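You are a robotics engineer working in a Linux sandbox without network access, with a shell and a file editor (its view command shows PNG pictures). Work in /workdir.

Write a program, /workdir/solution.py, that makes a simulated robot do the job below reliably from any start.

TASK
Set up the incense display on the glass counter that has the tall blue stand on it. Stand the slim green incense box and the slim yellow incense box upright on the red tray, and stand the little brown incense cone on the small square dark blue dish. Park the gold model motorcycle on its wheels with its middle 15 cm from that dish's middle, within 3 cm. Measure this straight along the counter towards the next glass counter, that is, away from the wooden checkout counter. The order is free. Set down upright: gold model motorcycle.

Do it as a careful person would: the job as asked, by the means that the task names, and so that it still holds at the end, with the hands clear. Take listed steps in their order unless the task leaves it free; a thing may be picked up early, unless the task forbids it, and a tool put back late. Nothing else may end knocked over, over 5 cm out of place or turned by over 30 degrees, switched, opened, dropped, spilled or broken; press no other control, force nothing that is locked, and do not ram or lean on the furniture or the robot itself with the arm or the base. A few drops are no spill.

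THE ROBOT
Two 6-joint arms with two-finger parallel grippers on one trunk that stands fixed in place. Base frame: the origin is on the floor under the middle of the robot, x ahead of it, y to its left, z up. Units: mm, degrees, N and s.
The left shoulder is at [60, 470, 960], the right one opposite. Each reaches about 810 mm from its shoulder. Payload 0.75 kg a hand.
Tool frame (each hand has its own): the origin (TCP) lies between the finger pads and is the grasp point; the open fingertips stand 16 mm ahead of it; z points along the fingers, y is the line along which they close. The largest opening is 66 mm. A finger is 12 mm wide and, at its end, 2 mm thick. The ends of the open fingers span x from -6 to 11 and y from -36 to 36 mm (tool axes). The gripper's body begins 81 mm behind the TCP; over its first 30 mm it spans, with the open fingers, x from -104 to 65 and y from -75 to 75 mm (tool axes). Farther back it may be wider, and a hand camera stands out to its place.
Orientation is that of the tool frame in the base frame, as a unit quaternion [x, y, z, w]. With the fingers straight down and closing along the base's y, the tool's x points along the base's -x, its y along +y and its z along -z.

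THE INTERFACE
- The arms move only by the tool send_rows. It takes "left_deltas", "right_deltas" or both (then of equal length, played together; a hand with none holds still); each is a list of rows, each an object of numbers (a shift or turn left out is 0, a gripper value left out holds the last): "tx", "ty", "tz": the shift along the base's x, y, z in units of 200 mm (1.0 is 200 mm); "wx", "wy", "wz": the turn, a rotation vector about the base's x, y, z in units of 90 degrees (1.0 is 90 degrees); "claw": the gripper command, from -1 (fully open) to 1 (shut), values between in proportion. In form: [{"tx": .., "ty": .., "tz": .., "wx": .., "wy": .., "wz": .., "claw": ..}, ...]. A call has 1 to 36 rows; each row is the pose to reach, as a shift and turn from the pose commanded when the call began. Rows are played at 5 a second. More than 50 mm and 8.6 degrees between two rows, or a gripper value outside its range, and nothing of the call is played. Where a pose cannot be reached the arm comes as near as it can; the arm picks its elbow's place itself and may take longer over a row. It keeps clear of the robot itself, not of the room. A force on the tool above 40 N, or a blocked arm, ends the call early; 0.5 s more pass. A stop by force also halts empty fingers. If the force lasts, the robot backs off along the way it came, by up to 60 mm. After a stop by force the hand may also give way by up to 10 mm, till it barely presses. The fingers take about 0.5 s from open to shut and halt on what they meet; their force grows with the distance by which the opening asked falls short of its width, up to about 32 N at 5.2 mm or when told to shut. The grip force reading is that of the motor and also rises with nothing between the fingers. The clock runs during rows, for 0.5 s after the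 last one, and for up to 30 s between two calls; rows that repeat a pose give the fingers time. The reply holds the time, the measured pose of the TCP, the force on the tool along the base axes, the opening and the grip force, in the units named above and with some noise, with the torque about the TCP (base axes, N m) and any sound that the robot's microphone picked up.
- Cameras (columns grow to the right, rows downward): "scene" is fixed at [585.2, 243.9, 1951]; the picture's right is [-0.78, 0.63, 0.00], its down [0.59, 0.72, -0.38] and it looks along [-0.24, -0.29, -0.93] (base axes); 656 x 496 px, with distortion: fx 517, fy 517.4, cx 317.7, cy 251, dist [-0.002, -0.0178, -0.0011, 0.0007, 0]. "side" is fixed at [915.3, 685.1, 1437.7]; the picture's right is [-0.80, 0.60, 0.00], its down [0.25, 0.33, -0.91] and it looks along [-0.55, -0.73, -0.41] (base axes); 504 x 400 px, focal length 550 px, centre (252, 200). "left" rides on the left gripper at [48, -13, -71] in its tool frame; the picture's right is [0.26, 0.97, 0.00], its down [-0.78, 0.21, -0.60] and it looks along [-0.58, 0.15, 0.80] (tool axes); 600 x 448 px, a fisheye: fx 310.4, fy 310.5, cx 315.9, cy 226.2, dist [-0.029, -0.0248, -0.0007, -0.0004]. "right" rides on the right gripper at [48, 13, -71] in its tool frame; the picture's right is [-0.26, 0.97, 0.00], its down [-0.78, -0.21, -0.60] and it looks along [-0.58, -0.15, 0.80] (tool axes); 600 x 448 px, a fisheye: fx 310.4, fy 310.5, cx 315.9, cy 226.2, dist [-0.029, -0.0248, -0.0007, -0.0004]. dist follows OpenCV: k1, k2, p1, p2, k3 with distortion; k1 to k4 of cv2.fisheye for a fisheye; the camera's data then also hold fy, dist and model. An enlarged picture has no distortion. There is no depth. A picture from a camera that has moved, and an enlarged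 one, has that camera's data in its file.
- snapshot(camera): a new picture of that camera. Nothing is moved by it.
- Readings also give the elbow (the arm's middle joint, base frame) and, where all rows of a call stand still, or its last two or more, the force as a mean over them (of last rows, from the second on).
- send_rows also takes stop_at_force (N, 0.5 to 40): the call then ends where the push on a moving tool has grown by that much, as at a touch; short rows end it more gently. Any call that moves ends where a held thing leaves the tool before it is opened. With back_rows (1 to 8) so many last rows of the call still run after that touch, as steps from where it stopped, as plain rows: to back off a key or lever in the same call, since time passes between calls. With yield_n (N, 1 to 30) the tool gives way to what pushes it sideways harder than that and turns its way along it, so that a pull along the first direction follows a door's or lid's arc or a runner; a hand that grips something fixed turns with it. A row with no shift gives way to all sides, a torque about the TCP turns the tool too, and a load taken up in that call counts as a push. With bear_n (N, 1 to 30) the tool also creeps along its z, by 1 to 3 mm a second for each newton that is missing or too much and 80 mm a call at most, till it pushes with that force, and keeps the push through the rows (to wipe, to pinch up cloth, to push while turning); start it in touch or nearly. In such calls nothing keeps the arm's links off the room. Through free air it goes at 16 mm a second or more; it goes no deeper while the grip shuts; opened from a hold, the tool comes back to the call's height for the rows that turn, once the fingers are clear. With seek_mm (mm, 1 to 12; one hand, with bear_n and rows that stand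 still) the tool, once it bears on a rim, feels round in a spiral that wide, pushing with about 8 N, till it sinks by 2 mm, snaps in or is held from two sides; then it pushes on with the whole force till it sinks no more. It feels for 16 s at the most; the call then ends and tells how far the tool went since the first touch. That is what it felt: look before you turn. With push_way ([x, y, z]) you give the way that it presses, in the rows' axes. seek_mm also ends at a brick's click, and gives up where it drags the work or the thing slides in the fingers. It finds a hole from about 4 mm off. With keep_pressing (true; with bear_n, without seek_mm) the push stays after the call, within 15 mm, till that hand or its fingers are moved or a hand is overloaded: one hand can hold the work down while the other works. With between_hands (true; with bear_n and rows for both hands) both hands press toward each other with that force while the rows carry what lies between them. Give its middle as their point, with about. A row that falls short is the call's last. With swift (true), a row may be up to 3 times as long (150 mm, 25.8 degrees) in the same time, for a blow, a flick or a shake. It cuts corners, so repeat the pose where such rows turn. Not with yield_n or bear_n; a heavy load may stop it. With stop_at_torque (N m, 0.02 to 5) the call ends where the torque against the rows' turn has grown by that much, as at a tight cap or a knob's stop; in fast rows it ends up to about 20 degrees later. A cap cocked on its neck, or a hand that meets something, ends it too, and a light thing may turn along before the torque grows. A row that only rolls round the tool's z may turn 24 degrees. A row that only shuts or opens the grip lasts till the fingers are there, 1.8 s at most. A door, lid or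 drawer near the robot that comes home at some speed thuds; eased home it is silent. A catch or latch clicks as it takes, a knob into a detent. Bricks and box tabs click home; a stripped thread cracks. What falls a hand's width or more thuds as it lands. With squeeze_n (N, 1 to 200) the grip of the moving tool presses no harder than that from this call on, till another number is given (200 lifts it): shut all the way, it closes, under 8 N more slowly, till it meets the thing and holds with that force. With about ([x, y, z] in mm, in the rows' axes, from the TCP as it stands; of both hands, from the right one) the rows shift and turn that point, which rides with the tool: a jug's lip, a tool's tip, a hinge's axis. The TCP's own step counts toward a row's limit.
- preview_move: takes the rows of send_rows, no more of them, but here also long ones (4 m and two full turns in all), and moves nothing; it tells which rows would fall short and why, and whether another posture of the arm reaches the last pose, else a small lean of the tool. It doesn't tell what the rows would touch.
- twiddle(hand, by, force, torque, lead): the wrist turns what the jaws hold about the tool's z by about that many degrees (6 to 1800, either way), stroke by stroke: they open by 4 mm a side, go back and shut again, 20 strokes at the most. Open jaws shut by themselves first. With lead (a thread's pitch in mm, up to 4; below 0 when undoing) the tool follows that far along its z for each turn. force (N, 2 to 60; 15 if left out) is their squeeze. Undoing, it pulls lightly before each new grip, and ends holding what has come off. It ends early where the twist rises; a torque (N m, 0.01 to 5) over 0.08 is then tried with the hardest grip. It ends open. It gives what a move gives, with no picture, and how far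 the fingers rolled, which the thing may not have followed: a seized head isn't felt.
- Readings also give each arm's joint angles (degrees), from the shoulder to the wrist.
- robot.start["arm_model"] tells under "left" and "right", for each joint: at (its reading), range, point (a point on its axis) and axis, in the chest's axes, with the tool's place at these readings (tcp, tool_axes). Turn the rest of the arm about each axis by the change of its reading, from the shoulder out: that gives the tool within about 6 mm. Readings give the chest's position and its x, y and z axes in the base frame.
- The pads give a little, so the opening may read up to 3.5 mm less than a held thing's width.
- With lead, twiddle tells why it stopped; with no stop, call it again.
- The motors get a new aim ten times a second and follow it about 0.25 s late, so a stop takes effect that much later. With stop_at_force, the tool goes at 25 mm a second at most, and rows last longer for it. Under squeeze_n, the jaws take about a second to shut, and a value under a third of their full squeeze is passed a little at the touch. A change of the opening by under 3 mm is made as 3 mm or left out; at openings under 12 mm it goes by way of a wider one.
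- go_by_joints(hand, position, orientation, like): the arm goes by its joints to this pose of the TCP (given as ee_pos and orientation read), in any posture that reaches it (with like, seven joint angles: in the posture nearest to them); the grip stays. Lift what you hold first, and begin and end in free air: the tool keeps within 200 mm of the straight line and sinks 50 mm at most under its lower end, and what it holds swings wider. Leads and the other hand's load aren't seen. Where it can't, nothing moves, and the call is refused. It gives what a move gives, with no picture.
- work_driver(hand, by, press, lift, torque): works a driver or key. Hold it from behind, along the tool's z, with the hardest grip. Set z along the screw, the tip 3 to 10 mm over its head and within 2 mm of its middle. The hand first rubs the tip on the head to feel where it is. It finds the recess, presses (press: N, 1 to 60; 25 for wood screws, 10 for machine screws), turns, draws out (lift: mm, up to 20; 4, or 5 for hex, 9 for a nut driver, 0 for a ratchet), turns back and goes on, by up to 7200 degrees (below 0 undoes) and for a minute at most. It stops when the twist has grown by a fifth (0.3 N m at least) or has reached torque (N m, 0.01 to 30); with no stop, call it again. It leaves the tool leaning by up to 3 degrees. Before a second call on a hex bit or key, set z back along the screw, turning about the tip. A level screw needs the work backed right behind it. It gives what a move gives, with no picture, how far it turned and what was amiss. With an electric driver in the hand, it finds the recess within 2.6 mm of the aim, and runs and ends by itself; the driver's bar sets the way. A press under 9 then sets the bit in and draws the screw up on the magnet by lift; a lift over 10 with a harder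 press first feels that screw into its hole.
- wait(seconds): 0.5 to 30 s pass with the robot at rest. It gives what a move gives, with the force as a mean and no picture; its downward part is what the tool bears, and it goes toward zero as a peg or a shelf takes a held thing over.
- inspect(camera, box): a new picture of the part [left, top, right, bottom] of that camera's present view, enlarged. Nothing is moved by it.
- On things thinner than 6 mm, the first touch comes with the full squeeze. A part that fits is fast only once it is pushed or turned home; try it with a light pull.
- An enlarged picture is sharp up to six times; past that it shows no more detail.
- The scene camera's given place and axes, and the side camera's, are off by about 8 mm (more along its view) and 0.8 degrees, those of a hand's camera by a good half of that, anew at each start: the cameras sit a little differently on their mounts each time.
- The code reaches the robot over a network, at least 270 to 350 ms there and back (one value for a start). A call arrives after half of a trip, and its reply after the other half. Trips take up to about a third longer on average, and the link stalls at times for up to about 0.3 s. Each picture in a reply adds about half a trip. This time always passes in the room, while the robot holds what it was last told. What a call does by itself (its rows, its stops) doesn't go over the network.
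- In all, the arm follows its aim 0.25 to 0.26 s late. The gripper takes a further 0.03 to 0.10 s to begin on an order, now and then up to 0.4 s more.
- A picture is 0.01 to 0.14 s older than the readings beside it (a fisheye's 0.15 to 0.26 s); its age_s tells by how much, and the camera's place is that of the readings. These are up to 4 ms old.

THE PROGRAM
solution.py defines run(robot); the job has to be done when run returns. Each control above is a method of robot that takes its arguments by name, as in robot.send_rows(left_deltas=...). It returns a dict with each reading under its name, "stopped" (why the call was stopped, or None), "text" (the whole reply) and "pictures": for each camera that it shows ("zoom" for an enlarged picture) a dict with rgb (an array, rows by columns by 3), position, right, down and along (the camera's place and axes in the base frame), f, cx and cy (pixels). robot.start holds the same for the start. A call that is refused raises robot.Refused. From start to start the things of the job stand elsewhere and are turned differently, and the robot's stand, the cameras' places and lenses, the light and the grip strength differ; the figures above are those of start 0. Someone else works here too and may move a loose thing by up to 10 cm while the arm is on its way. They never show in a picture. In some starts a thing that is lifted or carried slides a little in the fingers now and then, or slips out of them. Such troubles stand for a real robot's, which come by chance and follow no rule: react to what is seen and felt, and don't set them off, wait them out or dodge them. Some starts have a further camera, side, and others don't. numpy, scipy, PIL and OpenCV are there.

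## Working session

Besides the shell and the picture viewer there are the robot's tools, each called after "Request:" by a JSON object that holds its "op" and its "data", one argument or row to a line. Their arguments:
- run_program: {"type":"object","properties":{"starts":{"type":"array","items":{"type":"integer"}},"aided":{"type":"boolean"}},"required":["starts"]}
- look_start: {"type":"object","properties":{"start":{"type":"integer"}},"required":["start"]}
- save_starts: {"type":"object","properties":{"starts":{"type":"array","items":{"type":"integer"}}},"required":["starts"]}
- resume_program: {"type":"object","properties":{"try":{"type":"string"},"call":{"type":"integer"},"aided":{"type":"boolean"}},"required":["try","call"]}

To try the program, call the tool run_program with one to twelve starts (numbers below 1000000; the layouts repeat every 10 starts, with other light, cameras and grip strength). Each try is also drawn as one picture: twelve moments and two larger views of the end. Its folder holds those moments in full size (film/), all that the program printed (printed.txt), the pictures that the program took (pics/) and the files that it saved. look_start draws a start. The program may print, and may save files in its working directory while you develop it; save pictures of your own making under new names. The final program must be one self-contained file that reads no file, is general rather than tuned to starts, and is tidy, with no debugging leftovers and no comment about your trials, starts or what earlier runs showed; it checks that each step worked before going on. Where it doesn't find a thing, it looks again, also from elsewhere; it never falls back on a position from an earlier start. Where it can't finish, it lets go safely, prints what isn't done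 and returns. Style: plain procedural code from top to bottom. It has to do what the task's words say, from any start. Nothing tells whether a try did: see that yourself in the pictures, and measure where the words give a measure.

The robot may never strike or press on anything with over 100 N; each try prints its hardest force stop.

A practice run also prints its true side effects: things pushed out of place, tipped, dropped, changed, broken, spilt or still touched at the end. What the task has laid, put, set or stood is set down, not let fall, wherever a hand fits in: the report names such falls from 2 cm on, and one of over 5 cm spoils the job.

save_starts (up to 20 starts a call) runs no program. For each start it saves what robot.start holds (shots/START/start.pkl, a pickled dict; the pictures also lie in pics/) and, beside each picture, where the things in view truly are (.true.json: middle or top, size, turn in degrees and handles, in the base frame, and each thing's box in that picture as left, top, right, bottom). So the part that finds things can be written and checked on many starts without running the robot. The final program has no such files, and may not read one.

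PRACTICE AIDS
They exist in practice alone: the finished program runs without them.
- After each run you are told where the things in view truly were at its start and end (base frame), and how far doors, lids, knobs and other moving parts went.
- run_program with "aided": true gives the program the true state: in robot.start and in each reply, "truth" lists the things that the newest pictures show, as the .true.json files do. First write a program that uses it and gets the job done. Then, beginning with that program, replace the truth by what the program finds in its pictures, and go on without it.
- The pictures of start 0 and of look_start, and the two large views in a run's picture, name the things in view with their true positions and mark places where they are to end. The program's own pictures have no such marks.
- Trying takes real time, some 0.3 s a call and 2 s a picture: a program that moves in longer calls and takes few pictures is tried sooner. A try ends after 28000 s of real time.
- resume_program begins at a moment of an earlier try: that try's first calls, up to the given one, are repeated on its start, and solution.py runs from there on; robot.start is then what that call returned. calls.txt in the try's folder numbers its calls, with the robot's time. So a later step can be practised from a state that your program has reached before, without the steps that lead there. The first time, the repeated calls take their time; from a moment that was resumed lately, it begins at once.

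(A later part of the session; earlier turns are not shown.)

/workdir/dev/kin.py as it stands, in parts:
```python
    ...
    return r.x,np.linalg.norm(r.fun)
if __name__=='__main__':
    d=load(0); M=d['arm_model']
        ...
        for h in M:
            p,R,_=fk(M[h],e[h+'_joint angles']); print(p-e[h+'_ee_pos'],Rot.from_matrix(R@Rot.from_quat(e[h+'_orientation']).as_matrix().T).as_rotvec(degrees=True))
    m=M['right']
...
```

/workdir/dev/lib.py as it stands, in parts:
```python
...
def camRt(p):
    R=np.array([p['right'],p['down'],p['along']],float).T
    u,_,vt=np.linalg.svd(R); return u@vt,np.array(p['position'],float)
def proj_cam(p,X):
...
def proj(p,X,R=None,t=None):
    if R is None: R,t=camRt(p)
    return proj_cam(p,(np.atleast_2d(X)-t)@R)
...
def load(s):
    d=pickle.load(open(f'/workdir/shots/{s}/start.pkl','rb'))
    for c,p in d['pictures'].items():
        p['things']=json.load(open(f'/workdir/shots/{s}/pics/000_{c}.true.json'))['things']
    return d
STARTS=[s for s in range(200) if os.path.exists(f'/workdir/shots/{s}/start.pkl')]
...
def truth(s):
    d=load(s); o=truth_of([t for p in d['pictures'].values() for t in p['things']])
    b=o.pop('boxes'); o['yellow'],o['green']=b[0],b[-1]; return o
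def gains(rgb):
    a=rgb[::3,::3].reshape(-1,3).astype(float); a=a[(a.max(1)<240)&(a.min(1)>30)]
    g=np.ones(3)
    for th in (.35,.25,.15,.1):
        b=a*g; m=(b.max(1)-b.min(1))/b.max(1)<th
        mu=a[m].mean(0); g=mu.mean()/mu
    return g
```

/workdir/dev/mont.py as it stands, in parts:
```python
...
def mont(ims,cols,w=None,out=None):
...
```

```bash
cd /workdir/dev; cat > fit0.py <<'E'
from lib import *
TOP=935.
def ring(hx,hy,r,z,n=6):
    a=np.linspace(0,np.pi/2,n); o=[]
    for k,(sx,sy) in enumerate([(1,1),(-1,1),(-1,-1),(1,-1)]):
        o+=[[sx*(hx-r)+r*np.cos(b+k*np.pi/2),sy*(hy-r)+r*np.sin(b+k*np.pi/2),z] for b in a]
    return np.array(o)
BOX=np.array([[i*20,j*20,k] for i in(-1,1) for j in(-1,1) for k in(0,140)],float)
SH=dict(green=BOX,yellow=BOX,tray=np.r_[ring(130,85,18,17),ring(126,81,16,0)],dish=np.r_[ring(30,30,8,8.5),ring(28,28,7,0)],cone=np.r_[ring(9,9,9,0),ring(1.3,1.3,1.3,32)])
COL=dict(green=(110,30,.35,.08),yellow=(56,9,.4,.2),tray=(-2,11,.4,.15),dish=(214,14,.25,.04),cone=(18,8,.33,.06),bike=(38,14,.6,.08))
def mask(hsv,k):
    h,w,s,v=COL[k]
    return (np.abs((hsv[...,0]-h+180)%360-180)<w)&(hsv[...,1]>s)&(hsv[...,2]>v)
def prep(p,g=None):
    g=gains(p['rgb']) if g is None else g
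    p['img']=cv2.GaussianBlur((p['rgb']*g/255).astype(np.float32),(0,0),.7); p['hsv']=cv2.cvtColor(p['img'],cv2.COLOR_RGB2HSV)
    p['m']={k:mask(p['hsv'],k).astype(np.float32) for k in COL}
def place(V,x): return V@Rot.from_euler('z',x[2],degrees=True).as_matrix().T+[x[0],x[1],TOP]
def outline(p,R,t,W,n=60):
    d=W-t; a=d.mean(0); a/=np.linalg.norm(a); e=np.cross(a,R[:,1]); e/=np.linalg.norm(e); f=np.cross(a,e)
    g=np.c_[d@e,d@f]/(d@a)[:,None]
    i=cv2.convexHull((g*1000).astype(np.float32),returnPoints=False).ravel(); j=np.roll(i,-1)
    L=np.linalg.norm(g[j]-g[i],axis=1); c=np.r_[0,np.cumsum(L)]; s=(np.arange(n)+.5)/n*c[-1]; k=np.searchsorted(c,s)-1
    w=((s-c[k])/L[k])[:,None]; P=W[i[k]]*(1-w)+W[j[k]]*w; T=W[j[k]]-W[i[k]]; T/=np.linalg.norm(T,axis=1)[:,None]
    u=proj(p,P,R,t); tg=proj(p,P+.1*T,R,t)-u; nr=np.c_[tg[:,1],-tg[:,0]]; nr/=np.linalg.norm(nr,axis=1)[:,None]
    inw=proj(p,P+.01*(W.mean(0)-P),R,t)-u; nr*=-np.sign((nr*inw).sum(1))[:,None]
    return P,u,nr
def samp(im,xy): return cv2.remap(im,xy[...,0].astype(np.float32),xy[...,1].astype(np.float32),cv2.INTER_LINEAR,borderMode=cv2.BORDER_REPLICATE)
def edges(p,k,u,nr,L,dark=True):
    w=4; s=np.arange(-L-w,L+w+1); m=samp(p['m'][k],u[:,None]+s[None,:,None]*nr[:,None])
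    ker=np.r_[np.ones(w),0,-np.ones(w)]/w
    sc=np.lib.stride_tricks.sliding_window_view(m,2*w+1,axis=1)@ker
    b=(sc-.2*np.abs(s[w:-w])/L).argmax(1); ok=sc[np.arange(len(u)),b]>.6; e=u+(b-L)[:,None]*nr
    s2=np.arange(-3,3.01,.25); c=samp(p['img'],e[:,None]+s2[None,:,None]*nr[:,None])
    ci,co=c[:,:3].mean(1),c[:,-3:].mean(1); dd=ci-co; al=((c-co[:,None])*dd[:,None]).sum(2)/((dd*dd).sum(1)[:,None]+1e-9)
    e=e+(np.clip(al,0,1).mean(1)*6.25-3.125)[:,None]*nr
    H,W=p['img'].shape[:2]; ok&=(e[:,0]>4)&(e[:,1]>4)&(e[:,0]<W-5)&(e[:,1]<H-5)
    if dark: ok&=co.max(1)>.16
    return e,ok
def fitcam(p,T,x0=None,Ls=(25,18,12,8,5,4,4),keys=None):
    R0,t0=camRt(p); x=np.zeros(6) if x0 is None else x0.copy(); keys=keys or [k for k in SH if k in T]
    def Rt(x): return Rot.from_rotvec(x[:3]).as_matrix()@R0,t0+x[3:]
    for L in Ls:
        R,t=Rt(x); A=[]
        for k in keys:
            W=place(SH[k],T[k])
            if ((W-t)@R)[:,2].mean()<20: continue
            P,u,nr=outline(p,R,t,W,24 if k=='cone' else 60); e,ok=edges(p,k,u,nr,L)
            A.append(np.c_[P,e,nr][ok])
        A=np.vstack(A)
        def res(x): return np.r_[((proj(p,A[:,:3],*Rt(x))-A[:,3:5])*A[:,5:7]).sum(1),x[:3]/.08*L/4,x[3:]/15*L/4]
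        r=least_squares(res,x,loss='cauchy',f_scale=L/5,x_scale=[.01]*3+[3]*3); x=r.x
    f=r.fun[:-6]; C=np.linalg.inv(r.jac.T@r.jac)
    return x,Rt(x),int((np.abs(f)<1.2).sum()),np.median(np.abs(f)),np.sqrt(np.diag(C))
def fitcam_ms(p,T):
    best=None
    for w in [(0,0,0),(0,.06,0),(0,-.06,0),(.06,0,0),(-.06,0,0)]:
        try: r=fitcam(p,T,np.r_[w,0,0,0.])
        except Exception as e: continue
        if best is None or r[2]>best[2]: best=r
    return best
def draw(p,T,R,t,sc=1):
    im=cv2.resize(p['rgb'][...,::-1].copy(),None,fx=sc,fy=sc)
    for k in SH:
        if k in T:
            P,u,nr=outline(p,R,t,place(SH[k],T[k]),100)
            for a in (u+.5)*sc-.5: cv2.circle(im,(int(a[0]*16),int(a[1]*16)),10,(255,0,255),-1,cv2.LINE_AA,4)
    return im
if __name__=='__main__':
    from mont import mont
    ims=[]
    for c in ['scene','left','right']:
        for s in STARTS[:20]:
            d=load(s);p=d['pictures'][c];T=truth(s);prep(p)
            x,(R,t),n,med,sd=fitcam_ms(p,T); ex=''
            if c!='scene':
                R0,t0=camRt(p); tcp=np.array(d[c+'_ee_pos']); ex=R@R0.T@(tcp-t0)+t-tcp
                ex=str(ex)+' q1 '+str(d[c+'_joint angles'][0])
            print(c,s,np.degrees(x[:3]),x[3:],n,'%.2f'%med,'sd %.1f %.1f'%(np.degrees(sd[:3]).max(),sd[3:].max()),ex)
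            if s<2: ims.append(draw(p,T,R,t))
    mont(ims,2,None,'../v/a.png')
E
python3 fit0.py
```

```text
scene 0 [ 0.49 -0.83 -0.71] [-10.59  -2.71   6.25] 212 0.43 sd 0.3 5.6 
scene 1 [-0.29  0.16  0.64] [ 1.82 -3.17  6.32] 217 0.29 sd 0.2 2.8 
scene 2 [-0.32 -0.09  0.19] [-9.81  2.74 19.25] 206 0.31 sd 0.4 6.3 
scene 3 [ 0.08 -0.24 -0.  ] [-8.98  2.11 -4.15] 218 0.33 sd 0.4 7.9 
scene 4 [0.83 0.52 0.64] [ 5.4   1.24 10.45] 220 0.33 sd 0.2 4.0 
scene 5 [ 0.62 -0.48  0.17] [ -6.83 -19.85  11.76] 214 0.39 sd 0.4 5.9 
scene 6 [ 0.18 -0.12 -0.11] [-3.9   0.67 -6.67] 225 0.39 sd 0.3 4.7 
scene 7 [-0.64 -0.57  0.64] [0.69 6.78 2.1 ] 206 0.22 sd 0.2 3.9 
scene 8 [ 0.27 -0.22  0.53] [-2.95  7.39 -3.93] 206 0.37 sd 0.3 5.3 
scene 9 [ 0.25 -0.66  0.05] [-4.34 -1.45  1.1 ] 223 0.36 sd 0.3 5.0 
scene 10 [ 0.11 -0.86  0.29] [-6.38 -2.65 -5.1 ] 201 0.26 sd 0.4 7.3 
scene 11 [ 0.63 -0.66  0.3 ] [-10.12  -1.8  -10.77] 232 0.38 sd 0.2 3.3 
scene 12 [-0.58 -0.96  0.01] [-4.16 -4.94 -2.75] 224 0.23 sd 0.2 2.5 
scene 13 [ 0.87 -0.64 -0.29] [-15.    -1.54  -0.7 ] 217 0.32 sd 0.4 7.9 
scene 14 [0.88 0.23 0.49] [-9.86 -1.94 -8.47] 189 0.29 sd 0.2 4.1 
scene 15 [-0.71 -0.57 -0.38] [  0.4    8.17 -16.28] 168 0.31 sd 0.4 7.2 
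scene 16 [-0.14 -0.27  0.36] [-5.22 -5.29  5.83] 219 0.40 sd 0.1 2.3 
scene 17 [0.35 0.31 0.2 ] [-10.9   -4.28  -5.68] 216 0.35 sd 0.3 5.8 
scene 18 [-0.12 -0.08 -0.45] [ 8.57  3.55 12.76] 210 0.31 sd 0.4 6.8 
scene 19 [-0.54  0.03 -0.27] [ 3.69 -6.22 18.48] 225 0.25 sd 0.2 3.2 
left 0 [-0.11 -3.33 -0.18] [-1.51 -3.72 -5.4 ] 143 0.33 sd 0.2 1.4 [ 2.58 -4.01 -2.52] q1 50.0
left 1 [ 3.95 -3.11  0.77] [-2.01 -4.79 -9.92] 74 0.35 sd 0.6 3.0 [ 1.5   0.64 -6.01] q1 49.9
left 2 [-1.81 -0.36  0.53] [-4.43 -7.07  1.25] 117 0.33 sd 0.3 2.2 [-4.11 -8.85  1.14] q1 48.9
left 3 [ 1.04 -1.66  3.57] [-0.19 -9.07 -5.16] 123 0.30 sd 0.2 1.4 [ 0.82 -4.78 -3.47] q1 49.1
left 4 [ 2.49 -1.58  2.16] [ 1.93  2.17 -7.65] 132 0.41 sd 0.2 1.3 [ 3.23  7.04 -5.59] q1 49.5
left 5 [2.4 0.4 1.9] [ 1.05 -9.31 10.54] 86 0.29 sd 0.4 3.5 [ 0.01 -4.78 10.88] q1 59.8
left 6 [ 1.14 -1.27 -1.21] [ 0.33  0.1  -0.92] 12 0.33 sd 2.0 14.9 [2.16 0.39 0.5 ] q1 -0.1
left 7 [-2.82  0.31  1.01] [ 1.85 -1.23 -0.58] 169 0.38 sd 0.3 1.5 [ 1.24 -3.88 -1.47] q1 49.3
left 8 [-0.97  1.8  -0.11] [1.4  5.49 9.21] 137 0.45 sd 0.2 1.0 [-0.83  4.18  7.51] q1 49.1
left 9 [4.65 0.38 0.04] [ 3.51 -2.57  0.48] 74 0.22 sd 0.5 3.5 [3.03 3.14 1.55] q1 49.3
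left 10 [-0.3  -3.94 -0.1 ] [-11.64  -4.59   1.3 ] 126 0.35 sd 0.2 1.6 [-6.85 -5.04  4.69] q1 49.2
left 11 [ 3.32 -2.66  1.01] [-0.37 -7.03 -7.08] 67 0.29 sd 0.6 4.3 [ 2.56 -2.14 -3.83] q1 49.8
left 12 [-0.8  -0.56  0.43] [ 1.5  -3.09 -1.97] 100 0.34 sd 0.3 1.9 [ 2.09 -3.71 -1.68] q1 48.9
left 13 [ 1.31 -2.11  4.08] [ 4.15 -7.07 -4.36] 128 0.24 sd 0.2 1.4 [ 5.55 -2.   -2.18] q1 49.4
left 14 [ 2.26 -1.53  1.9 ] [-0.08 -0.13 -1.01] 135 0.37 sd 0.2 1.3 [1.25 4.25 0.93] q1 49.4
left 15 [2.18 0.46 2.08] [-3.68 -8.52 18.7 ] 106 0.25 sd 0.4 3.3 [-4.77 -4.42 18.93] q1 60.8
left 16 [-0.56 -0.19 -1.49] [-0.49  5.38 -1.89] 49 0.44 sd 0.7 8.4 [ 0.1   3.42 -1.86] q1 61.3
left 17 [-2.67  0.22  1.49] [ 1.6   2.38 -3.62] 138 0.50 sd 0.2 1.3 [ 0.98  0.32 -4.43] q1 59.5
left 18 [-0.95  1.36 -0.1 ] [-0.75  3.59  9.39] 124 0.39 sd 0.3 1.9 [-2.42  2.33  8.04] q1 49.0
left 19 [ 4.19  1.27 -0.91] [8.73 8.47 5.62] 90 0.19 sd 0.5 4.1 [ 7.42 12.89  5.77] q1 59.5
right 0 [-2.06 -0.9   0.62] [-0.15 -0.12  1.87] 143 0.34 sd 0.1 0.7 [ 1.13 -2.13  3.19] q1 60.8
right 1 [0.23 1.89 1.3 ] [-2.48 -3.7  12.29] 115 0.49 sd 0.2 1.1 [-4.52 -2.34 10.7 ] q1 59.9
right 2 [ 1.3  -0.14  1.34] [-1.96 -9.53 -1.36] 108 0.28 sd 0.2 0.8 [-1.48 -6.8  -1.54] q1 61.2
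right 3 [ 2.13 -0.68 -3.56] [-2.34  8.17  3.39] 32 0.24 sd 2.0 14.0 [-2.4   7.86  3.41] q1 0.0
right 4 [-0.53 -2.18 -0.25] [ 0.3   2.   -4.81] 31 0.20 sd 2.0 11.2 [ 2.91  1.15 -2.82] q1 14.2
right 5 [-1.08  0.38 -1.53] [-1.37 -0.99  0.25] 110 0.34 sd 0.3 2.9 [-2.27 -3.58  0.24] q1 59.7
right 6 [1.09 1.8  0.09] [ -3.98 -12.4    2.75] 125 0.32 sd 0.2 1.6 [ -6.23 -10.96   1.03] q1 49.2
right 7 [-2.22 -2.96 -3.39] [ -2.72   9.49 -12.02] 148 0.45 sd 0.1 0.4 [-0.16  3.93 -8.84] q1 61.4
right 8 [ 1.   -0.37 -0.31] [-8.88  2.09  1.5 ] 152 0.31 sd 0.2 0.9 [-8.51  3.06  1.56] q1 61.5
right 9 [-1.99 -2.27  3.49] [-5.21 -3.06 -9.11] 107 0.40 sd 0.2 1.0 [-1.57 -2.46 -6.64] q1 60.8
right 10 [-2.79 -0.79  0.16] [  4.58  -1.84 -10.5 ] 146 0.33 sd 0.1 0.5 [ 5.59 -5.11 -9.04] q1 61.1
right 11 [0.42 2.21 1.85] [ 5.01 -1.15  6.17] 127 0.53 sd 0.2 1.2 [2.7  0.86 4.29] q1 60.0
right 12 [ 1.66 -0.37  1.16] [ 4.36 -3.94  0.19] 119 0.18 sd 0.1 0.7 [ 5.07 -0.93  0.13] q1 61.5
right 13 [ 0.74  1.95 -2.4 ] [-2.53  0.09  9.29] 104 0.31 sd 0.2 1.4 [-5.62 -0.92  7.53] q1 61.2
right 14 [-0.3  -2.16  0.18] [ 2.2  -0.31 -0.42] 28 0.24 sd 2.6 11.8 [ 4.89 -0.52  1.49] q1 14.2
right 15 [-1.23  0.18 -1.71] [-1.24  2.18  1.55] 167 0.47 sd 0.1 0.8 [-1.94 -0.75  1.75] q1 50.0
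right 16 [0.84 1.71 0.93] [-4.28 -3.08 -0.81] 99 0.54 sd 0.2 1.9 [-6.19 -1.28 -2.39] q1 49.0
right 17 [-2.31 -3.42 -3.11] [ 1.6   5.57 -7.31] 148 0.36 sd 0.1 0.5 [ 4.74  0.12 -3.67] q1 60.2
right 18 [ 1.29 -1.   -0.77] [-0.69 -0.73  3.97] 46 0.17 sd 0.4 2.9 [0.36 0.22 4.49] q1 14.2
right 19 [-2.22 -2.65  3.11] [-3.06 -1.56 -0.04] 102 0.26 sd 0.2 1.0 [ 0.96 -1.57  2.82] q1 60.8
```

View /workdir/v/a.png

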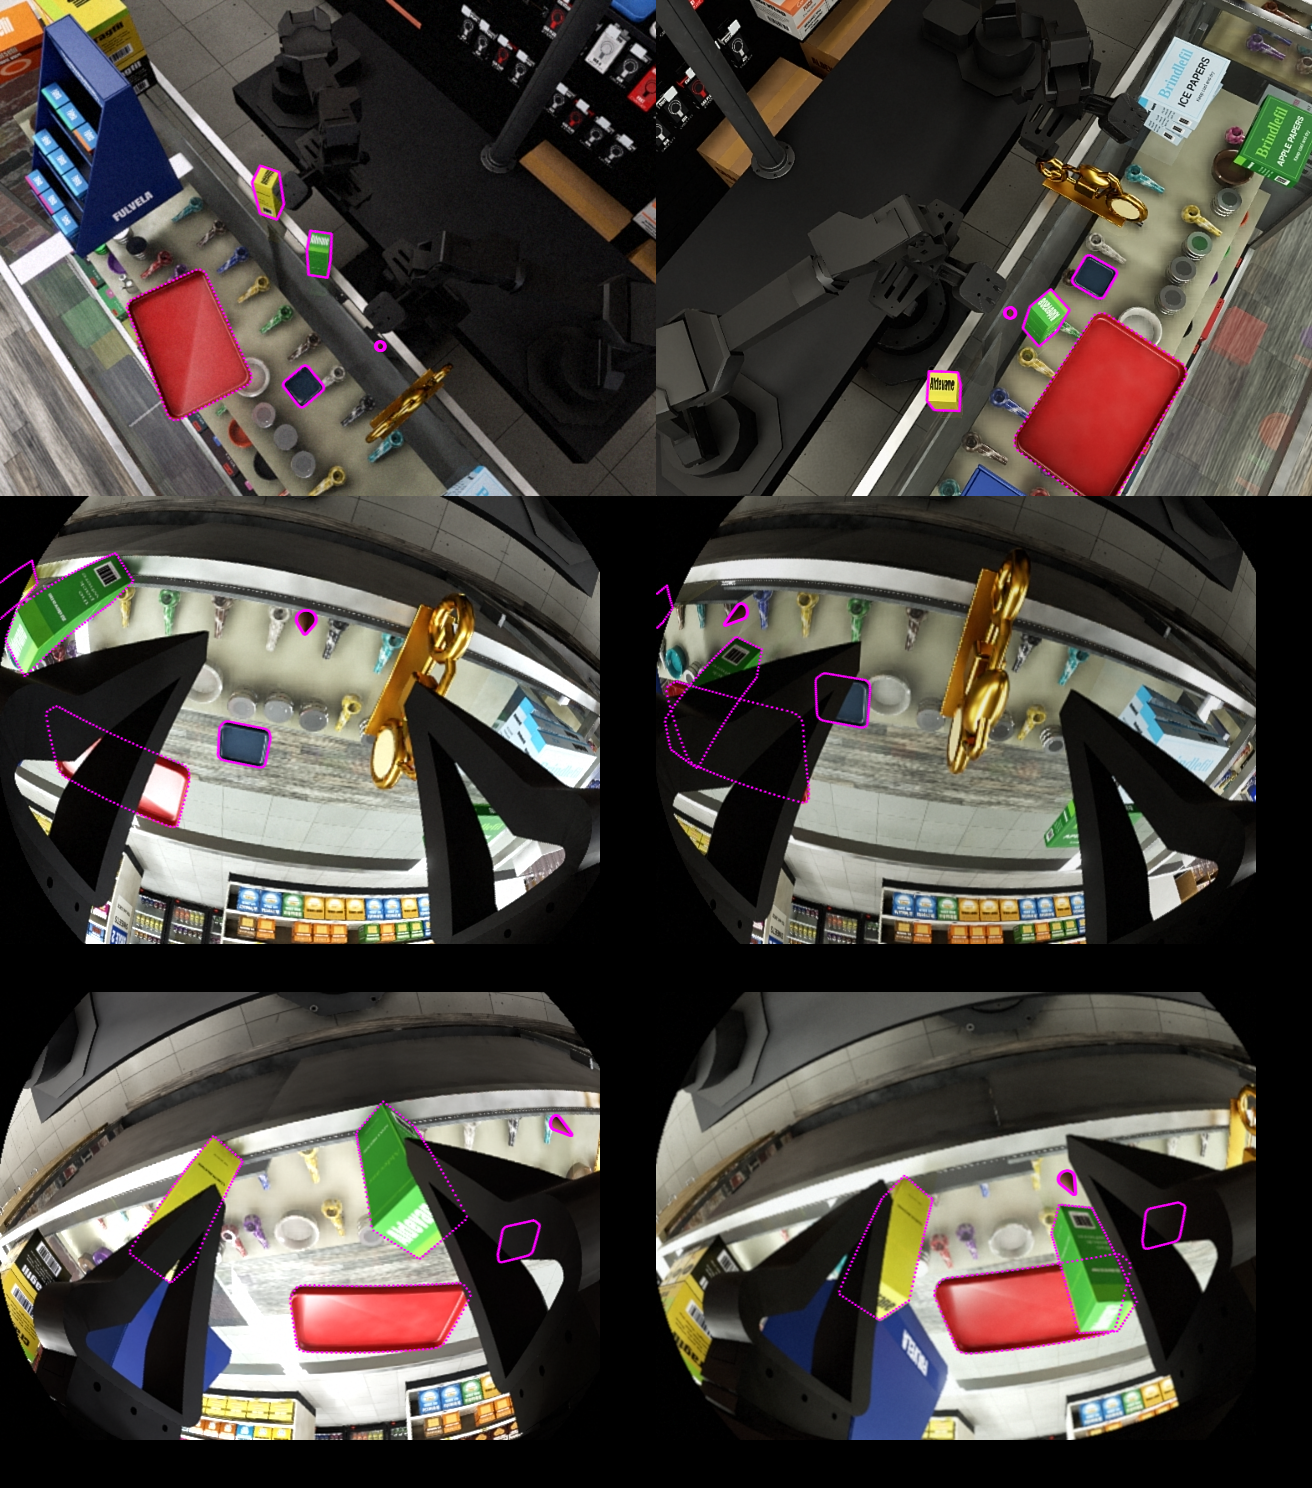

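```bash
cd /workdir/dev; cat > manh.py <<'E'
from fit0 import *
def rays_cam(p,uv):
    a=(uv[:,0]-p['cx'])/p['f']; b=(uv[:,1]-p['cy'])/p.get('fy',p['f'])
    if p.get('model')=='fisheye':
        d=np.hypot(a,b)+1e-9; th=d.copy(); k=p['dist']
        for _ in range(12):
            t2=th*th; th=d/(1+t2*(k[0]+t2*(k[1]+t2*(k[2]+t2*k[3])))); th=np.minimum(th,1.5)
        return np.c_[a/d*np.sin(th),b/d*np.sin(th),np.cos(th)]
    X=np.c_[a,b,np.ones(len(a))]
    for _ in range(4):
        X[:,:2]+=(uv-proj_cam(p,X))/p['f']
    return X/np.linalg.norm(X,axis=1)[:,None]
def manhattan(p,R0=None,scales=(4,2.5,1.5,1,.7),ret=False):
    if R0 is None: R0=camRt(p)[0]
    g=cv2.cvtColor(p['rgb'],cv2.COLOR_RGB2GRAY)
    L=cv2.createLineSegmentDetector().detect(g)[0].reshape(-1,4).astype(float)
    ln=np.hypot(*(L[:,2:]-L[:,:2]).T); L=L[ln>12]; ln=ln[ln>12]
    a,b=rays_cam(p,L[:,:2]),rays_cam(p,L[:,2:]); n=np.cross(a,b); n/=np.linalg.norm(n,axis=1)[:,None]
    ok=(a[:,2]>.5)&(b[:,2]>.5); n,ln,L=n[ok],ln[ok],L[ok]
    R=R0.copy()
    for sc in scales:
        for it in range(3):
            N=n@R.T; A=np.abs(N); ax=A.argmin(1); r=N[np.arange(len(N)),ax]
            sg=np.radians(sc)*np.maximum(1,25/ln)
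            w=np.minimum(ln,80)/(1+(r/sg)**2)**2*(np.sort(A,1)[:,1]>3*np.radians(sc))
            J=np.cross(N,np.eye(3)[ax])
            H=(J*w[:,None]).T@J
            R=Rot.from_rotvec(-np.linalg.solve(H+np.eye(3)*2,J.T@(w*r))).as_matrix()@R
    if ret: return R,L,ax,w/np.minimum(ln,80)
    return R,np.linalg.eigvalsh(H)
if __name__=='__main__':
    from mont import mont
    ims=[]
    for c in ['scene','left','right']:
        E=[]
        for s in STARTS[:20]:
            d=load(s);p=d['pictures'][c];T=truth(s);prep(p)
            x,(R,t),n,med,sd=fitcam_ms(p,T)
            Rm,ev=manhattan(p); e=Rot.from_matrix(Rm@R.T).as_rotvec(degrees=True)
            if np.degrees(sd[:3]).max()<.45: E.append(e)
            if np.abs(e).max()>.6: print(c,s,np.degrees(x[:3]),e,ev,'sd %.1f'%np.degrees(sd[:3]).max())
            if s<2:
                _,L,ax,w=manhattan(p,ret=True); im=p['rgb'][...,::-1].copy()//2
                for l,a,ww in zip(L,ax,w):
                    cv2.line(im,tuple(l[:2].astype(int)),tuple(l[2:].astype(int)),[(0,0,255),(0,255,0),(255,128,0)][a] if ww>.3 else (150,150,150),1)
                ims.append(im)
        print(c,len(E),np.mean(E,0),np.std(E,0))
    mont(ims[1:5],2,None,'../v/a.png')
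E
python3 manh.py
```

```text
scene 5 [ 0.62 -0.48  0.17] [-0.7   0.64  0.12] [ 617.62  864.74 4880.72] sd 0.4
scene 15 [-0.71 -0.57 -0.38] [0.63 0.44 0.14] [ 334.46  483.83 4771.94] sd 0.4
scene 16 [-0.14 -0.27  0.36] [ 0.73 -0.03  0.15] [ 324.78  376.07 4453.95] sd 0.1
scene 20 [0.06 0.3  0.04] [0.31 0.2  0.1 ]
left 1 [ 3.95 -3.11  0.77] [-0.8   1.07 -0.28] [ 534.05 1181.87 2710.5 ] sd 0.6
left 2 [-1.81 -0.36  0.53] [ 0.02  0.63 -0.02] [ 613.88 1026.32 2827.8 ] sd 0.3
left 5 [2.4 0.4 1.9] [-1.27  0.19 -0.63] [ 582.12 1031.74 2776.72] sd 0.4
left 8 [-0.97  1.8  -0.11] [-0.22 -0.8  -0.17] [ 347.13  955.91 2896.17] sd 0.2
left 9 [4.65 0.38 0.04] [-0.23  0.66 -0.43] [ 425.52 1107.53 3153.02] sd 0.5
left 11 [ 3.32 -2.66  1.01] [-1.02  1.28 -0.43] [ 582.99 1275.91 2858.99] sd 0.6
left 15 [2.18 0.46 2.08] [-0.99  0.4  -0.45] [ 424.41  809.96 2740.96] sd 0.4
left 18 [-0.95  1.36 -0.1 ] [ 0.05 -1.43 -0.05] [ 287.16  833.64 2557.04] sd 0.3
left 19 [ 4.19  1.27 -0.91] [-0.19 -1.14  0.24] [ 687.77 1118.54 3079.14] sd 0.5
left 14 [-0.14 -0.07 -0.07] [0.44 0.52 0.21]
right 1 [0.23 1.89 1.3 ] [ 0.73 -0.22  0.21] [ 358.68  730.5  2092.11] sd 0.2
right 3 [ 2.13 -0.68 -3.56] [0.47 0.72 0.77] [ 535.88  785.64 2230.6 ] sd 2.0
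right 4 [-0.53 -2.18 -0.25] [ 0.17  0.52 -1.17] [ 757.96 1153.2  2252.82] sd 2.0
right 6 [1.09 1.8  0.09] [-0.39 -1.13  0.11] [ 152.93  886.6  2681.82] sd 0.2
right 14 [-0.3  -2.16  0.18] [-0.45  0.19 -1.24] [ 526.44 1148.71 2122.19] sd 2.6
right 17 [ 0.04 -0.18  0.04] [0.26 0.33 0.17]
```

View /workdir/v/a.png

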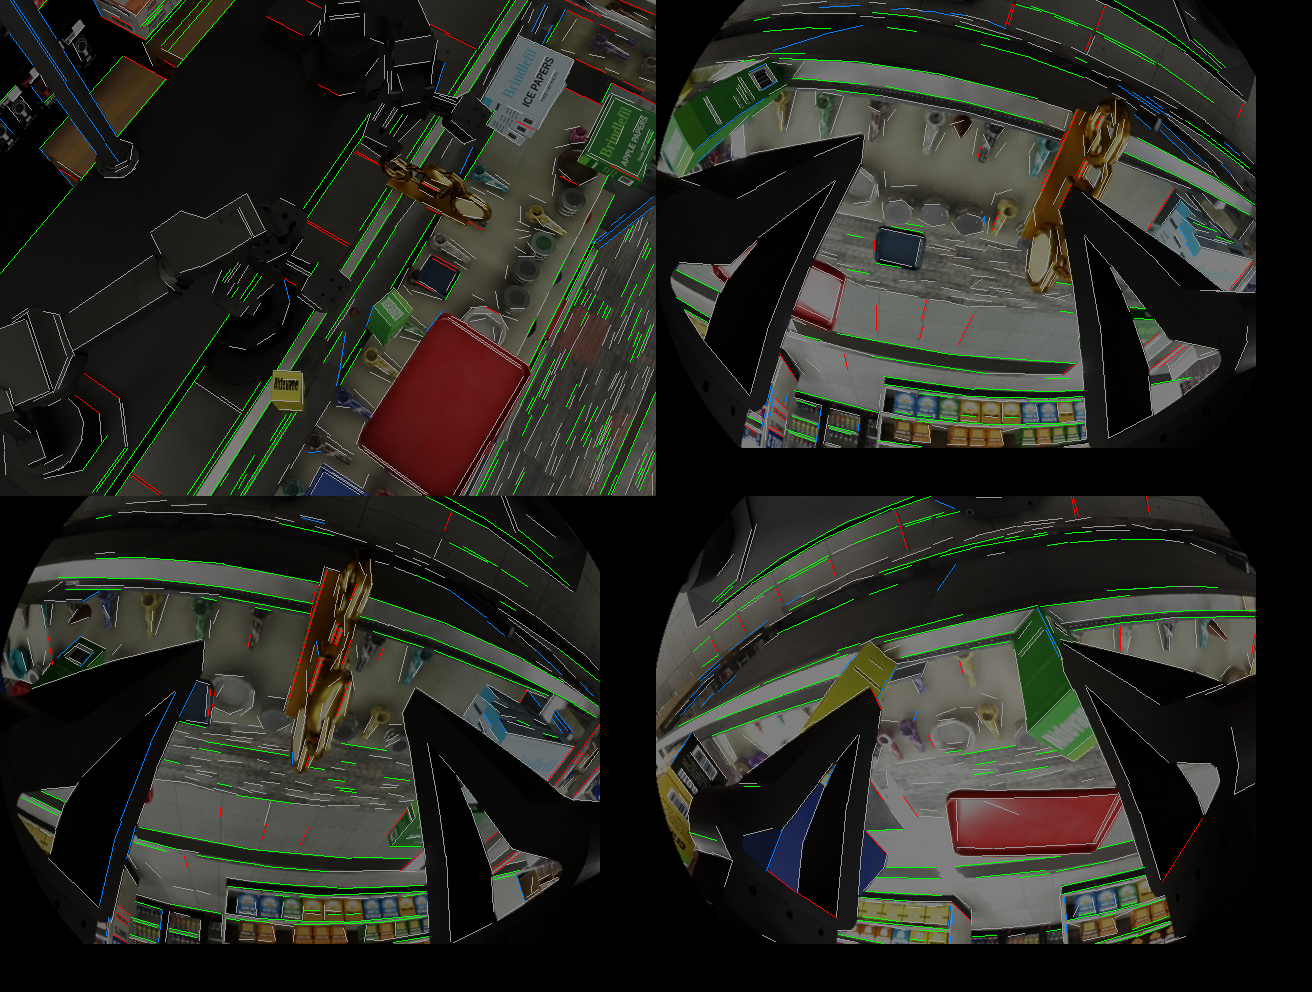

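```bash
cd /workdir; cat > dev/exp_base.py <<'E'
import numpy as np, json, time
from scipy.spatial.transform import Rotation as Rot
np.set_printoptions(precision=1,suppress=True,linewidth=170)
SH={'left':np.array([60,470,960.]),'right':np.array([60,-470,960.])}
def toolR(h,t):
    h,t=np.radians([h,t]); f=np.array([np.cos(h),np.sin(h),0]); y=np.array([-np.sin(h),np.cos(h),0])
    z=f*np.sin(t)-np.array([0,0,np.cos(t)]); return np.array([np.cross(y,z),y,z]).T
class B:
    def __init__(s,robot):
        s.r=robot; s.last=robot.start; s.n=0; s.log=[]
        s.cmd={h:s.pose(h) for h in SH}
    def pose(s,h): return np.array(s.last[h+'_ee_pos']),Rot.from_quat(s.last[h+'_orientation']).as_matrix()
    def call(s,name,tag='',**k):
        r=getattr(s.r,name)(**k); s.n+=1
        if 'left_ee_pos' in r: s.last=r
        e={a:b for a,b in s.last.items() if a not in('pictures','text','arm_model','truth')}; e.update(n=s.n,call=name,tag=tag,truth=r.get('truth'))
        s.log.append(e); json.dump(s.log,open('log.json','w'))
        if r['stopped']: print('STOP',s.n,r['stopped'])
        return r
    def go(s,h,p,R,claw=None,step=25,turn=6,hold=1,**k):
        p0,R0=s.cmd[h]; d=np.array(p)-p0; w=Rot.from_matrix(R@R0.T).as_rotvec(degrees=True)
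        n=int(min(35,max(1,np.ceil(np.linalg.norm(d)/step),np.ceil(np.linalg.norm(w)/turn))))
        rows=[]
        for i in list(range(1,n+1))+[n]*hold:
            a=i/n; row=dict(zip(['tx','ty','tz','wx','wy','wz'],map(float,np.r_[d*a/200,w*a/90])))
            if claw is not None: row['claw']=claw
            rows.append(row)
        r=s.call('send_rows',**{h+'_deltas':rows},**k); s.cmd[h]=(np.array(p,float),R)
        a,b=s.pose(h)
        print(s.n,h,'to',np.array(p,float),'err',a-p,Rot.from_matrix(b@R.T).as_rotvec(degrees=True),'F',r[h+'_wrist_force'],'q',r[h+'_joint angles'],'w',r[h+'_grip_width'],r[h+'_grasp_force'])
        return r
    def zoom(s,X,h,cam='scene'):
        p=s.r.start['pictures'][cam]; c=np.array([p['right'],p['down'],p['along']])@(np.array(X)-p['position'])
        u,v=p['f']*c[0]/c[2]+p['cx'],p['f']*c[1]/c[2]+p['cy']; H,W=p['rgb'].shape[:2]
        return s.call('inspect',camera=cam,box=[int(max(0,u-h)),int(max(0,v-h)),int(min(W,u+h)),int(min(H,v+h))])
def radial(h,p): return np.degrees(np.arctan2(p[1]-SH[h][1],p[0]-SH[h][0]))
E
cat dev/exp_base.py - > solution.py <<'E'
def run(robot):
    b=B(robot)
    for h,sg in (('right',1),('left',-1)):
        p,R=b.pose(h); b.go(h,p+[0,0,30],R)
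    b.go('left',[300,400,1170],toolR(-15,0))
    for h,sg in (('right',1),('left',-1)):
        for (x,y,z,dh,t) in [(300,-150,1160,-30,0),(300,-150,1160,0,20),(300,-150,1160,0,40),(300,-150,1160,-35,40),(300,-150,1160,30,40),(300,0,1160,-20,40),(300,0,1160,-50,30),
                             (450,-120,1170,0,45),(450,-120,1170,-30,45),(450,-120,1170,25,45),(560,-60,1170,0,50),(560,-60,1170,-25,50),(450,0,1170,-10,25),(300,-150,1160,0,40),(300,-150,1160,-30,0)]:
            p=np.array([x,y*sg,z]); b.go(h,p,toolR(radial(h,p)+dh*sg,t)); b.call('snapshot',camera=h,tag=h)
            if (x,dh)==(560,0):
                b.call('snapshot',camera='scene'); b.call('snapshot',camera='side'); b.zoom(p-toolR(radial(h,p),t)[:,2]*70,90); b.zoom(p-toolR(radial(h,p),t)[:,2]*50,90,'side')
        b.go(h,[280,-330*sg,1170],toolR(15*sg,0))
E
```

```text
(no output)
```

Request:
{"op": "run_program", "data": {
  "starts": [0,2],
  "aided": true
}}

```text
start 0: the program ran to its end; ended at 106 s after 73 calls; force stops 0; side effects: none; picture: runs/004_start0/film.png
truly, at the start (base frame, mm): incense box middle [339.0, -208.0, 1005.0], turned 29.0 degrees; rolling tray top [646.0, -81.0, 939.0], turned 77.0 degrees; incense box middle [346.0, -37.0, 1005.0], turned 131.0 degrees; incense cone middle [360.0, 167.0, 951.0], turned 28.0 degrees; incense dish top [526.0, 130.0, 939.0], turned 180.0 degrees; gold motorcycle ornament middle [394.0, 281.0, 980.0], turned 180.0 degrees; far case glass top top [595.0, -185.0, 935.0], turned 90.0 degrees; incense dish middle [526.0, 130.0, 939.0], turned 180.0 degrees; rolling paper box middle [430.0, 514.0, 1000.0], turned 92.0 degrees; rolling paper box middle [430.0, 514.0, 974.0], turned 90.0 degrees; rolling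 tray middle [646.0, -81.0, 944.0], turned 77.0 degrees; rolling paper box middle [430.0, 514.0, 948.0], turned 84.0 degrees; glass pipe middle [461.0, 134.0, 729.0], turned 86.0 degrees; glass pipe middle [454.0, 230.0, 729.0], turned 89.0 degrees; pouch pack middle [561.0, -418.0, 1147.0], turned 90.0 degrees; glass pipe middle [466.0, -57.0, 729.0], turned 89.0 degrees
truly, at the end (base frame, mm): incense box middle [339.0, -208.0, 1005.0], turned 29.0 degrees; rolling tray top [646.0, -81.0, 939.0], turned 77.0 degrees; incense box middle [346.0, -37.0, 1005.0], turned 131.0 degrees; incense cone middle [360.0, 167.0, 951.0], turned 28.0 degrees; incense dish top [526.0, 130.0, 939.0], turned 180.0 degrees; gold motorcycle ornament middle [394.0, 281.0, 980.0], turned 180.0 degrees; far case glass top top [595.0, -185.0, 935.0], turned 90.0 degrees; blue counter display middle [590.0, -470.0, 1110.0], turned 90.0 degrees; pouch pack middle [561.0, -418.0, 1147.0], turned 90.0 degrees; pouch pack middle [562.0, -476.0, 1147.0], turned 90.0 degrees; rolling paper box middle [430.0, 514.0, 1000.0], turned 92.0 degrees; pouch pack middle [561.0, -535.0, 1147.0], turned 90.0 degrees; rolling paper box middle [430.0, 514.0, 974.0], turned 90.0 degrees; rolling paper box middle [430.0, 514.0, 948.0], turned 84.0 degrees; pouch pack middle [627.0, -418.0, 1062.0], turned 90.0 degrees; pouch pack middle [627.0, -476.0, 1062.0], turned 90.0 degrees
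ht to [ 280. -330. 1170.] err [ 99.9 -57.2  -8.8] [ -6.7 -24.6 -17.4] F [11.0, 6.9, 10.5] q [26.0, -15.2, 0.0, 90.5, -19.2, 87.9, 26.5] w 66.0 0.1
39 left to [ 300.  150. 1160.] err [-0.9  2.6  2.4] [-0.4  0.2  0.1] F [-10.1, 13.8, -13.6] q [52.8, 12.4, 0.0, 53.6, 0.5, 113.8, 29.9] w 66.0 0.0
41 left to [ 300.  150. 1160.] err [ 1.9 -2.3 -6. ] [ 0.5  1.5 -0.1] F [8.0, -12.8, 9.6] q [52.6, -1.8, 0.0, 76.1, 1.1, 87.0, -0.4] w 66.0 0.0
43 left to [ 300.  150. 1160.] err [ 1.3 -1.4 -4.5] [ 0.3  1.3 -0.3] F [6.9, -9.2, 6.6] q [52.5, -15.0, 0.0, 96.2, 1.5, 59.9, -1.1] w 66.0 0.0
45 left to [ 300.  150. 1160.] err [-1.5  2.4  1.1] [-0.3  0.4 -0.7] F [-2.8, 10.0, -8.1] q [66.9, -10.6, 0.0, 91.2, -29.7, 72.4, 50.3] w 66.0 0.1
47 left to [ 300.  150. 1160.] err [-2.4  2.5  0.7] [ 0.   1.2 -0.3] F [-8.1, 5.9, -8.5] q [40.1, -11.3, 0.0, 92.1, 28.4, 71.1, -45.5] w 66.0 0.0
49 left to [ 300.    0. 1160.] err [-0.4  1.2 -1.2] [-0.3  0.4 -0.5] F [-4.7, 15.6, -10.7] q [68.8, 11.0, 0.0, 65.8, -17.0, 67.1, 27.0] w 66.0 0.0
51 left to [ 300.    0. 1160.] err [-0.4  0.3 -0.6] [ 0.2 -0.1 -0.7] F [-5.8, 22.7, -14.6] q [72.3, 31.4, 0.0, 29.2, -26.0, 101.5, 49.3] w 66.0 0.2
53 left to [ 450.  120. 1170.] err [  3.6  -3.9 -12.6] [ 0.6  1.8 -0.3] F [12.6, -12.8, 9.1] q [41.6, 7.2, 0.0, 72.7, 1.1, 56.8, -0.5] w 66.0 0.1
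55 left to [ 450.  120. 1170.] err [-1.1  1.8 -0.2] [-0.2  0.3 -0.7] F [-8.9, 12.6, -10.1] q [51.5, 10.3, 0.0, 66.8, -28.3, 67.8, 41.4] w 66.0 0.1
57 left to [ 450.  120. 1170.] err [-1.2  1.4 -1.3] [-0.1  1.  -0.4] F [-13.3, 7.6, -10.4] q [32.9, 9.5, 0.0, 68.0, 26.5, 66.1, -36.9] w 66.0 0.1
59 left to [ 560.   60. 1170.] err [ 0.   2.  -3.6] [-0.2  0.9 -0.6] F [-19.6, 16.9, -14.5] q [38.8, 35.1, 0.0, 30.2, 1.5, 65.4, -0.9] w 66.0 0.0
65 left to [ 560.   60. 1170.] err [-0.6  1.6 -0.7] [-0.7  0.2 -5.6] F [-4.5, 6.3, -1.5] q [44.9, 43.6, 0.0, 13.8, -19.0, 76.1, 21.9] w 66.0 0.0
67 left to [ 450.    0. 1170.] err [106.1  57.1 -11.1] [-11.9 -20.   19.1] F [2.5, -2.3, 0.3] q [45.2, 44.7, 0.0, 13.0, -18.2, 77.4, 20.9] w 66.0 0.1
69 left to [ 300.  150. 1160.] err [105.4  57.6  -6.4] [-18.9 -12.3  19.4] F [8.6, -8.8, 5.3] q [37.1, -19.1, 0.0, 112.0, 0.4, 25.2, 5.3] w 66.0 0.1
71 left to [ 300.  150. 1160.] err [100.6  61.2  -0.1] [  1.  -26.   15.2] F [-9.0, 11.0, -10.6] q [47.1, 5.1, 0.0, 68.2, -21.5, 91.6, 35.9] w 66.0 0.0
73 left to [ 280.  330. 1170.] err [103.7  55.5  -3.7] [  5.5 -24.9  15.1] F [9.5, -6.3, 8.6] q [25.1, -15.0, 0.0, 89.3, -17.7, 87.3, 23.3] w 66.0 0.0

start 2: the program ran to its end; ended at 101 s after 73 calls; force stops 0; side effects: none; picture: runs/004_start2/film.png
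truly, at the start (base frame, mm): incense box middle [393.0, -203.0, 1005.0], turned -11.0 degrees; rolling tray top [615.0, -82.0, 939.0], turned -128.0 degrees; incense box middle [370.0, 27.0, 1005.0], turned -16.0 degrees; incense cone middle [295.0, 151.0, 951.0], turned 107.0 degrees; incense dish top [547.0, 150.0, 939.0], turned 180.0 degrees; gold motorcycle ornament middle [370.0, 261.0, 980.0], turned 180.0 degrees; far case glass top top [545.0, -235.0, 935.0], turned 90.0 degrees; incense dish middle [547.0, 150.0, 939.0], turned 180.0 degrees; rolling paper box middle [380.0, 515.0, 1000.0], turned 92.0 degrees; rolling paper box middle [380.0, 515.0, 974.0], turned 90.0 degrees; rolling paper box middle [380.0, 515.0, 948.0], turned 84.0 degrees; rolling tray middle [615.0, -82.0, 944.0], turned -128.0 degrees; glass pipe middle [404.0, 180.0, 729.0], turned 89.0 degrees; glass pipe middle [406.0, -11.0, 729.0], turned 89.0 degrees; glass pipe middle [416.0, -107.0, 729.0], turned 89.0 degrees; glass pipe middle [407.0, 275.0, 729.0], turned 89.0 degrees
truly, at the end (base frame, mm): incense box middle [393.0, -203.0, 1005.0], turned -11.0 degrees; rolling tray top [615.0, -82.0, 939.0], turned -128.0 degrees; incense box middle [370.0, 27.0, 1005.0], turned -16.0 degrees; incense cone middle [295.0, 151.0, 951.0], turned 107.0 degrees; incense dish top [547.0, 150.0, 939.0], turned 180.0 degrees; gold motorcycle ornament middle [370.0, 261.0, 980.0], turned 180.0 degrees; far case glass top top [545.0, -235.0, 935.0], turned 90.0 degrees; pouch pack middle [511.0, -468.0, 1147.0], turned 90.0 degrees; blue counter display middle [540.0, -520.0, 1110.0], turned 90.0 degrees; rolling paper box middle [380.0, 515.0, 1000.0], turned 92.0 degrees; pouch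 pack middle [512.0, -526.0, 1147.0], turned 90.0 degrees; rolling paper box middle [380.0, 515.0, 974.0], turned 90.0 degrees; pouch pack middle [577.0, -468.0, 1062.0], turned 90.0 degrees; rolling paper box middle [380.0, 515.0, 948.0], turned 84.0 degrees; pouch pack middle [577.0, -526.0, 1062.0], turned 90.0 degrees; pouch pack middle [578.0, -585.0, 1062.0], turned 90.0 degrees
38 right to [ 280. -330. 1170.] err [ 85.6 -46.1 -19. ] [ -6.4 -20.2 -14.9] F [11.4, 7.7, 9.3] q [27.4, -15.0, 0.0, 91.1, -16.6, 90.7, 25.3] w 66.1 0.0
39 left to [ 300.  150. 1160.] err [-0.6  3.2 -0.9] [-0.3  0.2 -0.2] F [-9.8, 14.9, -14.1] q [52.8, 12.0, 0.0, 54.9, 0.3, 113.0, 29.6] w 66.1 0.0
41 left to [ 300.  150. 1160.] err [ 1.8 -3.5 -8. ] [1.  1.3 0.1] F [9.3, -12.7, 10.0] q [53.0, -1.5, 0.0, 76.1, 0.5, 87.0, 0.0] w 66.1 0.0
43 left to [ 300.  150. 1160.] err [ 1.3 -2.7 -6.3] [ 0.8  1.  -0.4] F [7.5, -10.0, 7.9] q [52.8, -14.8, 0.0, 96.4, 0.9, 59.7, -0.8] w 66.1 0.1
45 left to [ 300.  150. 1160.] err [-1.3  2.6 -0.7] [ 0.2  0.3 -0.7] F [-3.0, 11.2, -9.0] q [66.8, -10.5, 0.0, 91.4, -29.8, 72.5, 50.3] w 66.1 0.1
47 left to [ 300.  150. 1160.] err [-2.2  1.3 -0.7] [-0.1  0.9 -0.2] F [-9.4, 5.9, -8.9] q [40.3, -11.4, 0.0, 92.5, 28.4, 70.4, -45.6] w 66.1 0.0
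49 left to [ 300.    0. 1160.] err [-1.8  5.  -4.8] [ 0.1  0.4 -0.5] F [-4.2, 16.5, -11.6] q [68.8, 10.1, 0.0, 67.5, -17.1, 66.5, 27.0] w 66.1 0.1
51 left to [ 300.    0. 1160.] err [-0.8  0.2 -3. ] [ 0.1 -0.1 -0.8] F [-5.6, 24.1, -15.8] q [72.4, 30.6, 0.0, 31.2, -25.8, 100.4, 49.8] w 66.1 0.1
53 left to [ 450.  120. 1170.] err [  2.7  -4.5 -16. ] [ 0.9  1.6 -0.4] F [13.1, -13.4, 9.0] q [41.8, 7.1, 0.0, 73.4, 0.7, 56.3, -0.4] w 66.1 0.1
55 left to [ 450.  120. 1170.] err [-1.2  1.9 -3.1] [-0.2  0.3 -0.8] F [-10.0, 14.5, -10.1] q [51.5, 10.2, 0.0, 67.5, -28.5, 67.3, 41.7] w 66.1 0.0
57 left to [ 450.  120. 1170.] err [-0.5  0.5 -3.5] [-0.2  0.7 -0.3] F [-14.8, 8.5, -10.5] q [33.0, 9.4, 0.0, 68.7, 26.4, 65.2, -37.1] w 66.1 0.0
59 left to [ 560.   60. 1170.] err [ 2.5 -0.1 -4.8] [ 0.2  0.7 -0.7] F [-19.7, 16.6, -14.6] q [38.9, 36.7, 0.0, 27.6, 1.1, 66.5, -1.0] w 66.1 0.1
65 left to [ 560.   60. 1170.] err [ 0.3  0.9 -5.7] [-0.1  0.5 -5.8] F [-4.1, 7.3, -3.5] q [44.9, 43.7, 0.0, 14.5, -18.9, 75.9, 21.6] w 66.1 0.1
67 left to [ 450.    0. 1170.] err [99.6 57.7 -8.1] [-11.4 -19.2  18. ] F [-4.4, 5.8, -1.2] q [45.4, 43.7, 0.0, 13.6, -17.4, 78.5, 19.8] w 66.1 0.1
69 left to [ 300.  150. 1160.] err [ 98.6  57.1 -11. ] [-17.9 -11.7  18.5] F [9.0, -8.2, 5.9] q [37.8, -19.8, 0.0, 112.9, 0.3, 26.0, 5.0] w 66.1 0.1
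71 left to [ 300.  150. 1160.] err [96.6 59.1 -2.7] [  1.4 -25.1  14.4] F [-9.5, 11.5, -11.3] q [47.5, 5.4, 0.0, 68.1, -21.0, 92.4, 35.5] w 66.1 0.1
73 left to [ 280.  330. 1170.] err [100.   57.   -5.6] [  5.1 -23.9  14.8] F [10.1, -6.8, 10.2] q [24.5, -15.5, 0.0, 89.7, -16.7, 87.8, 22.5] w 66.1 0.1
```

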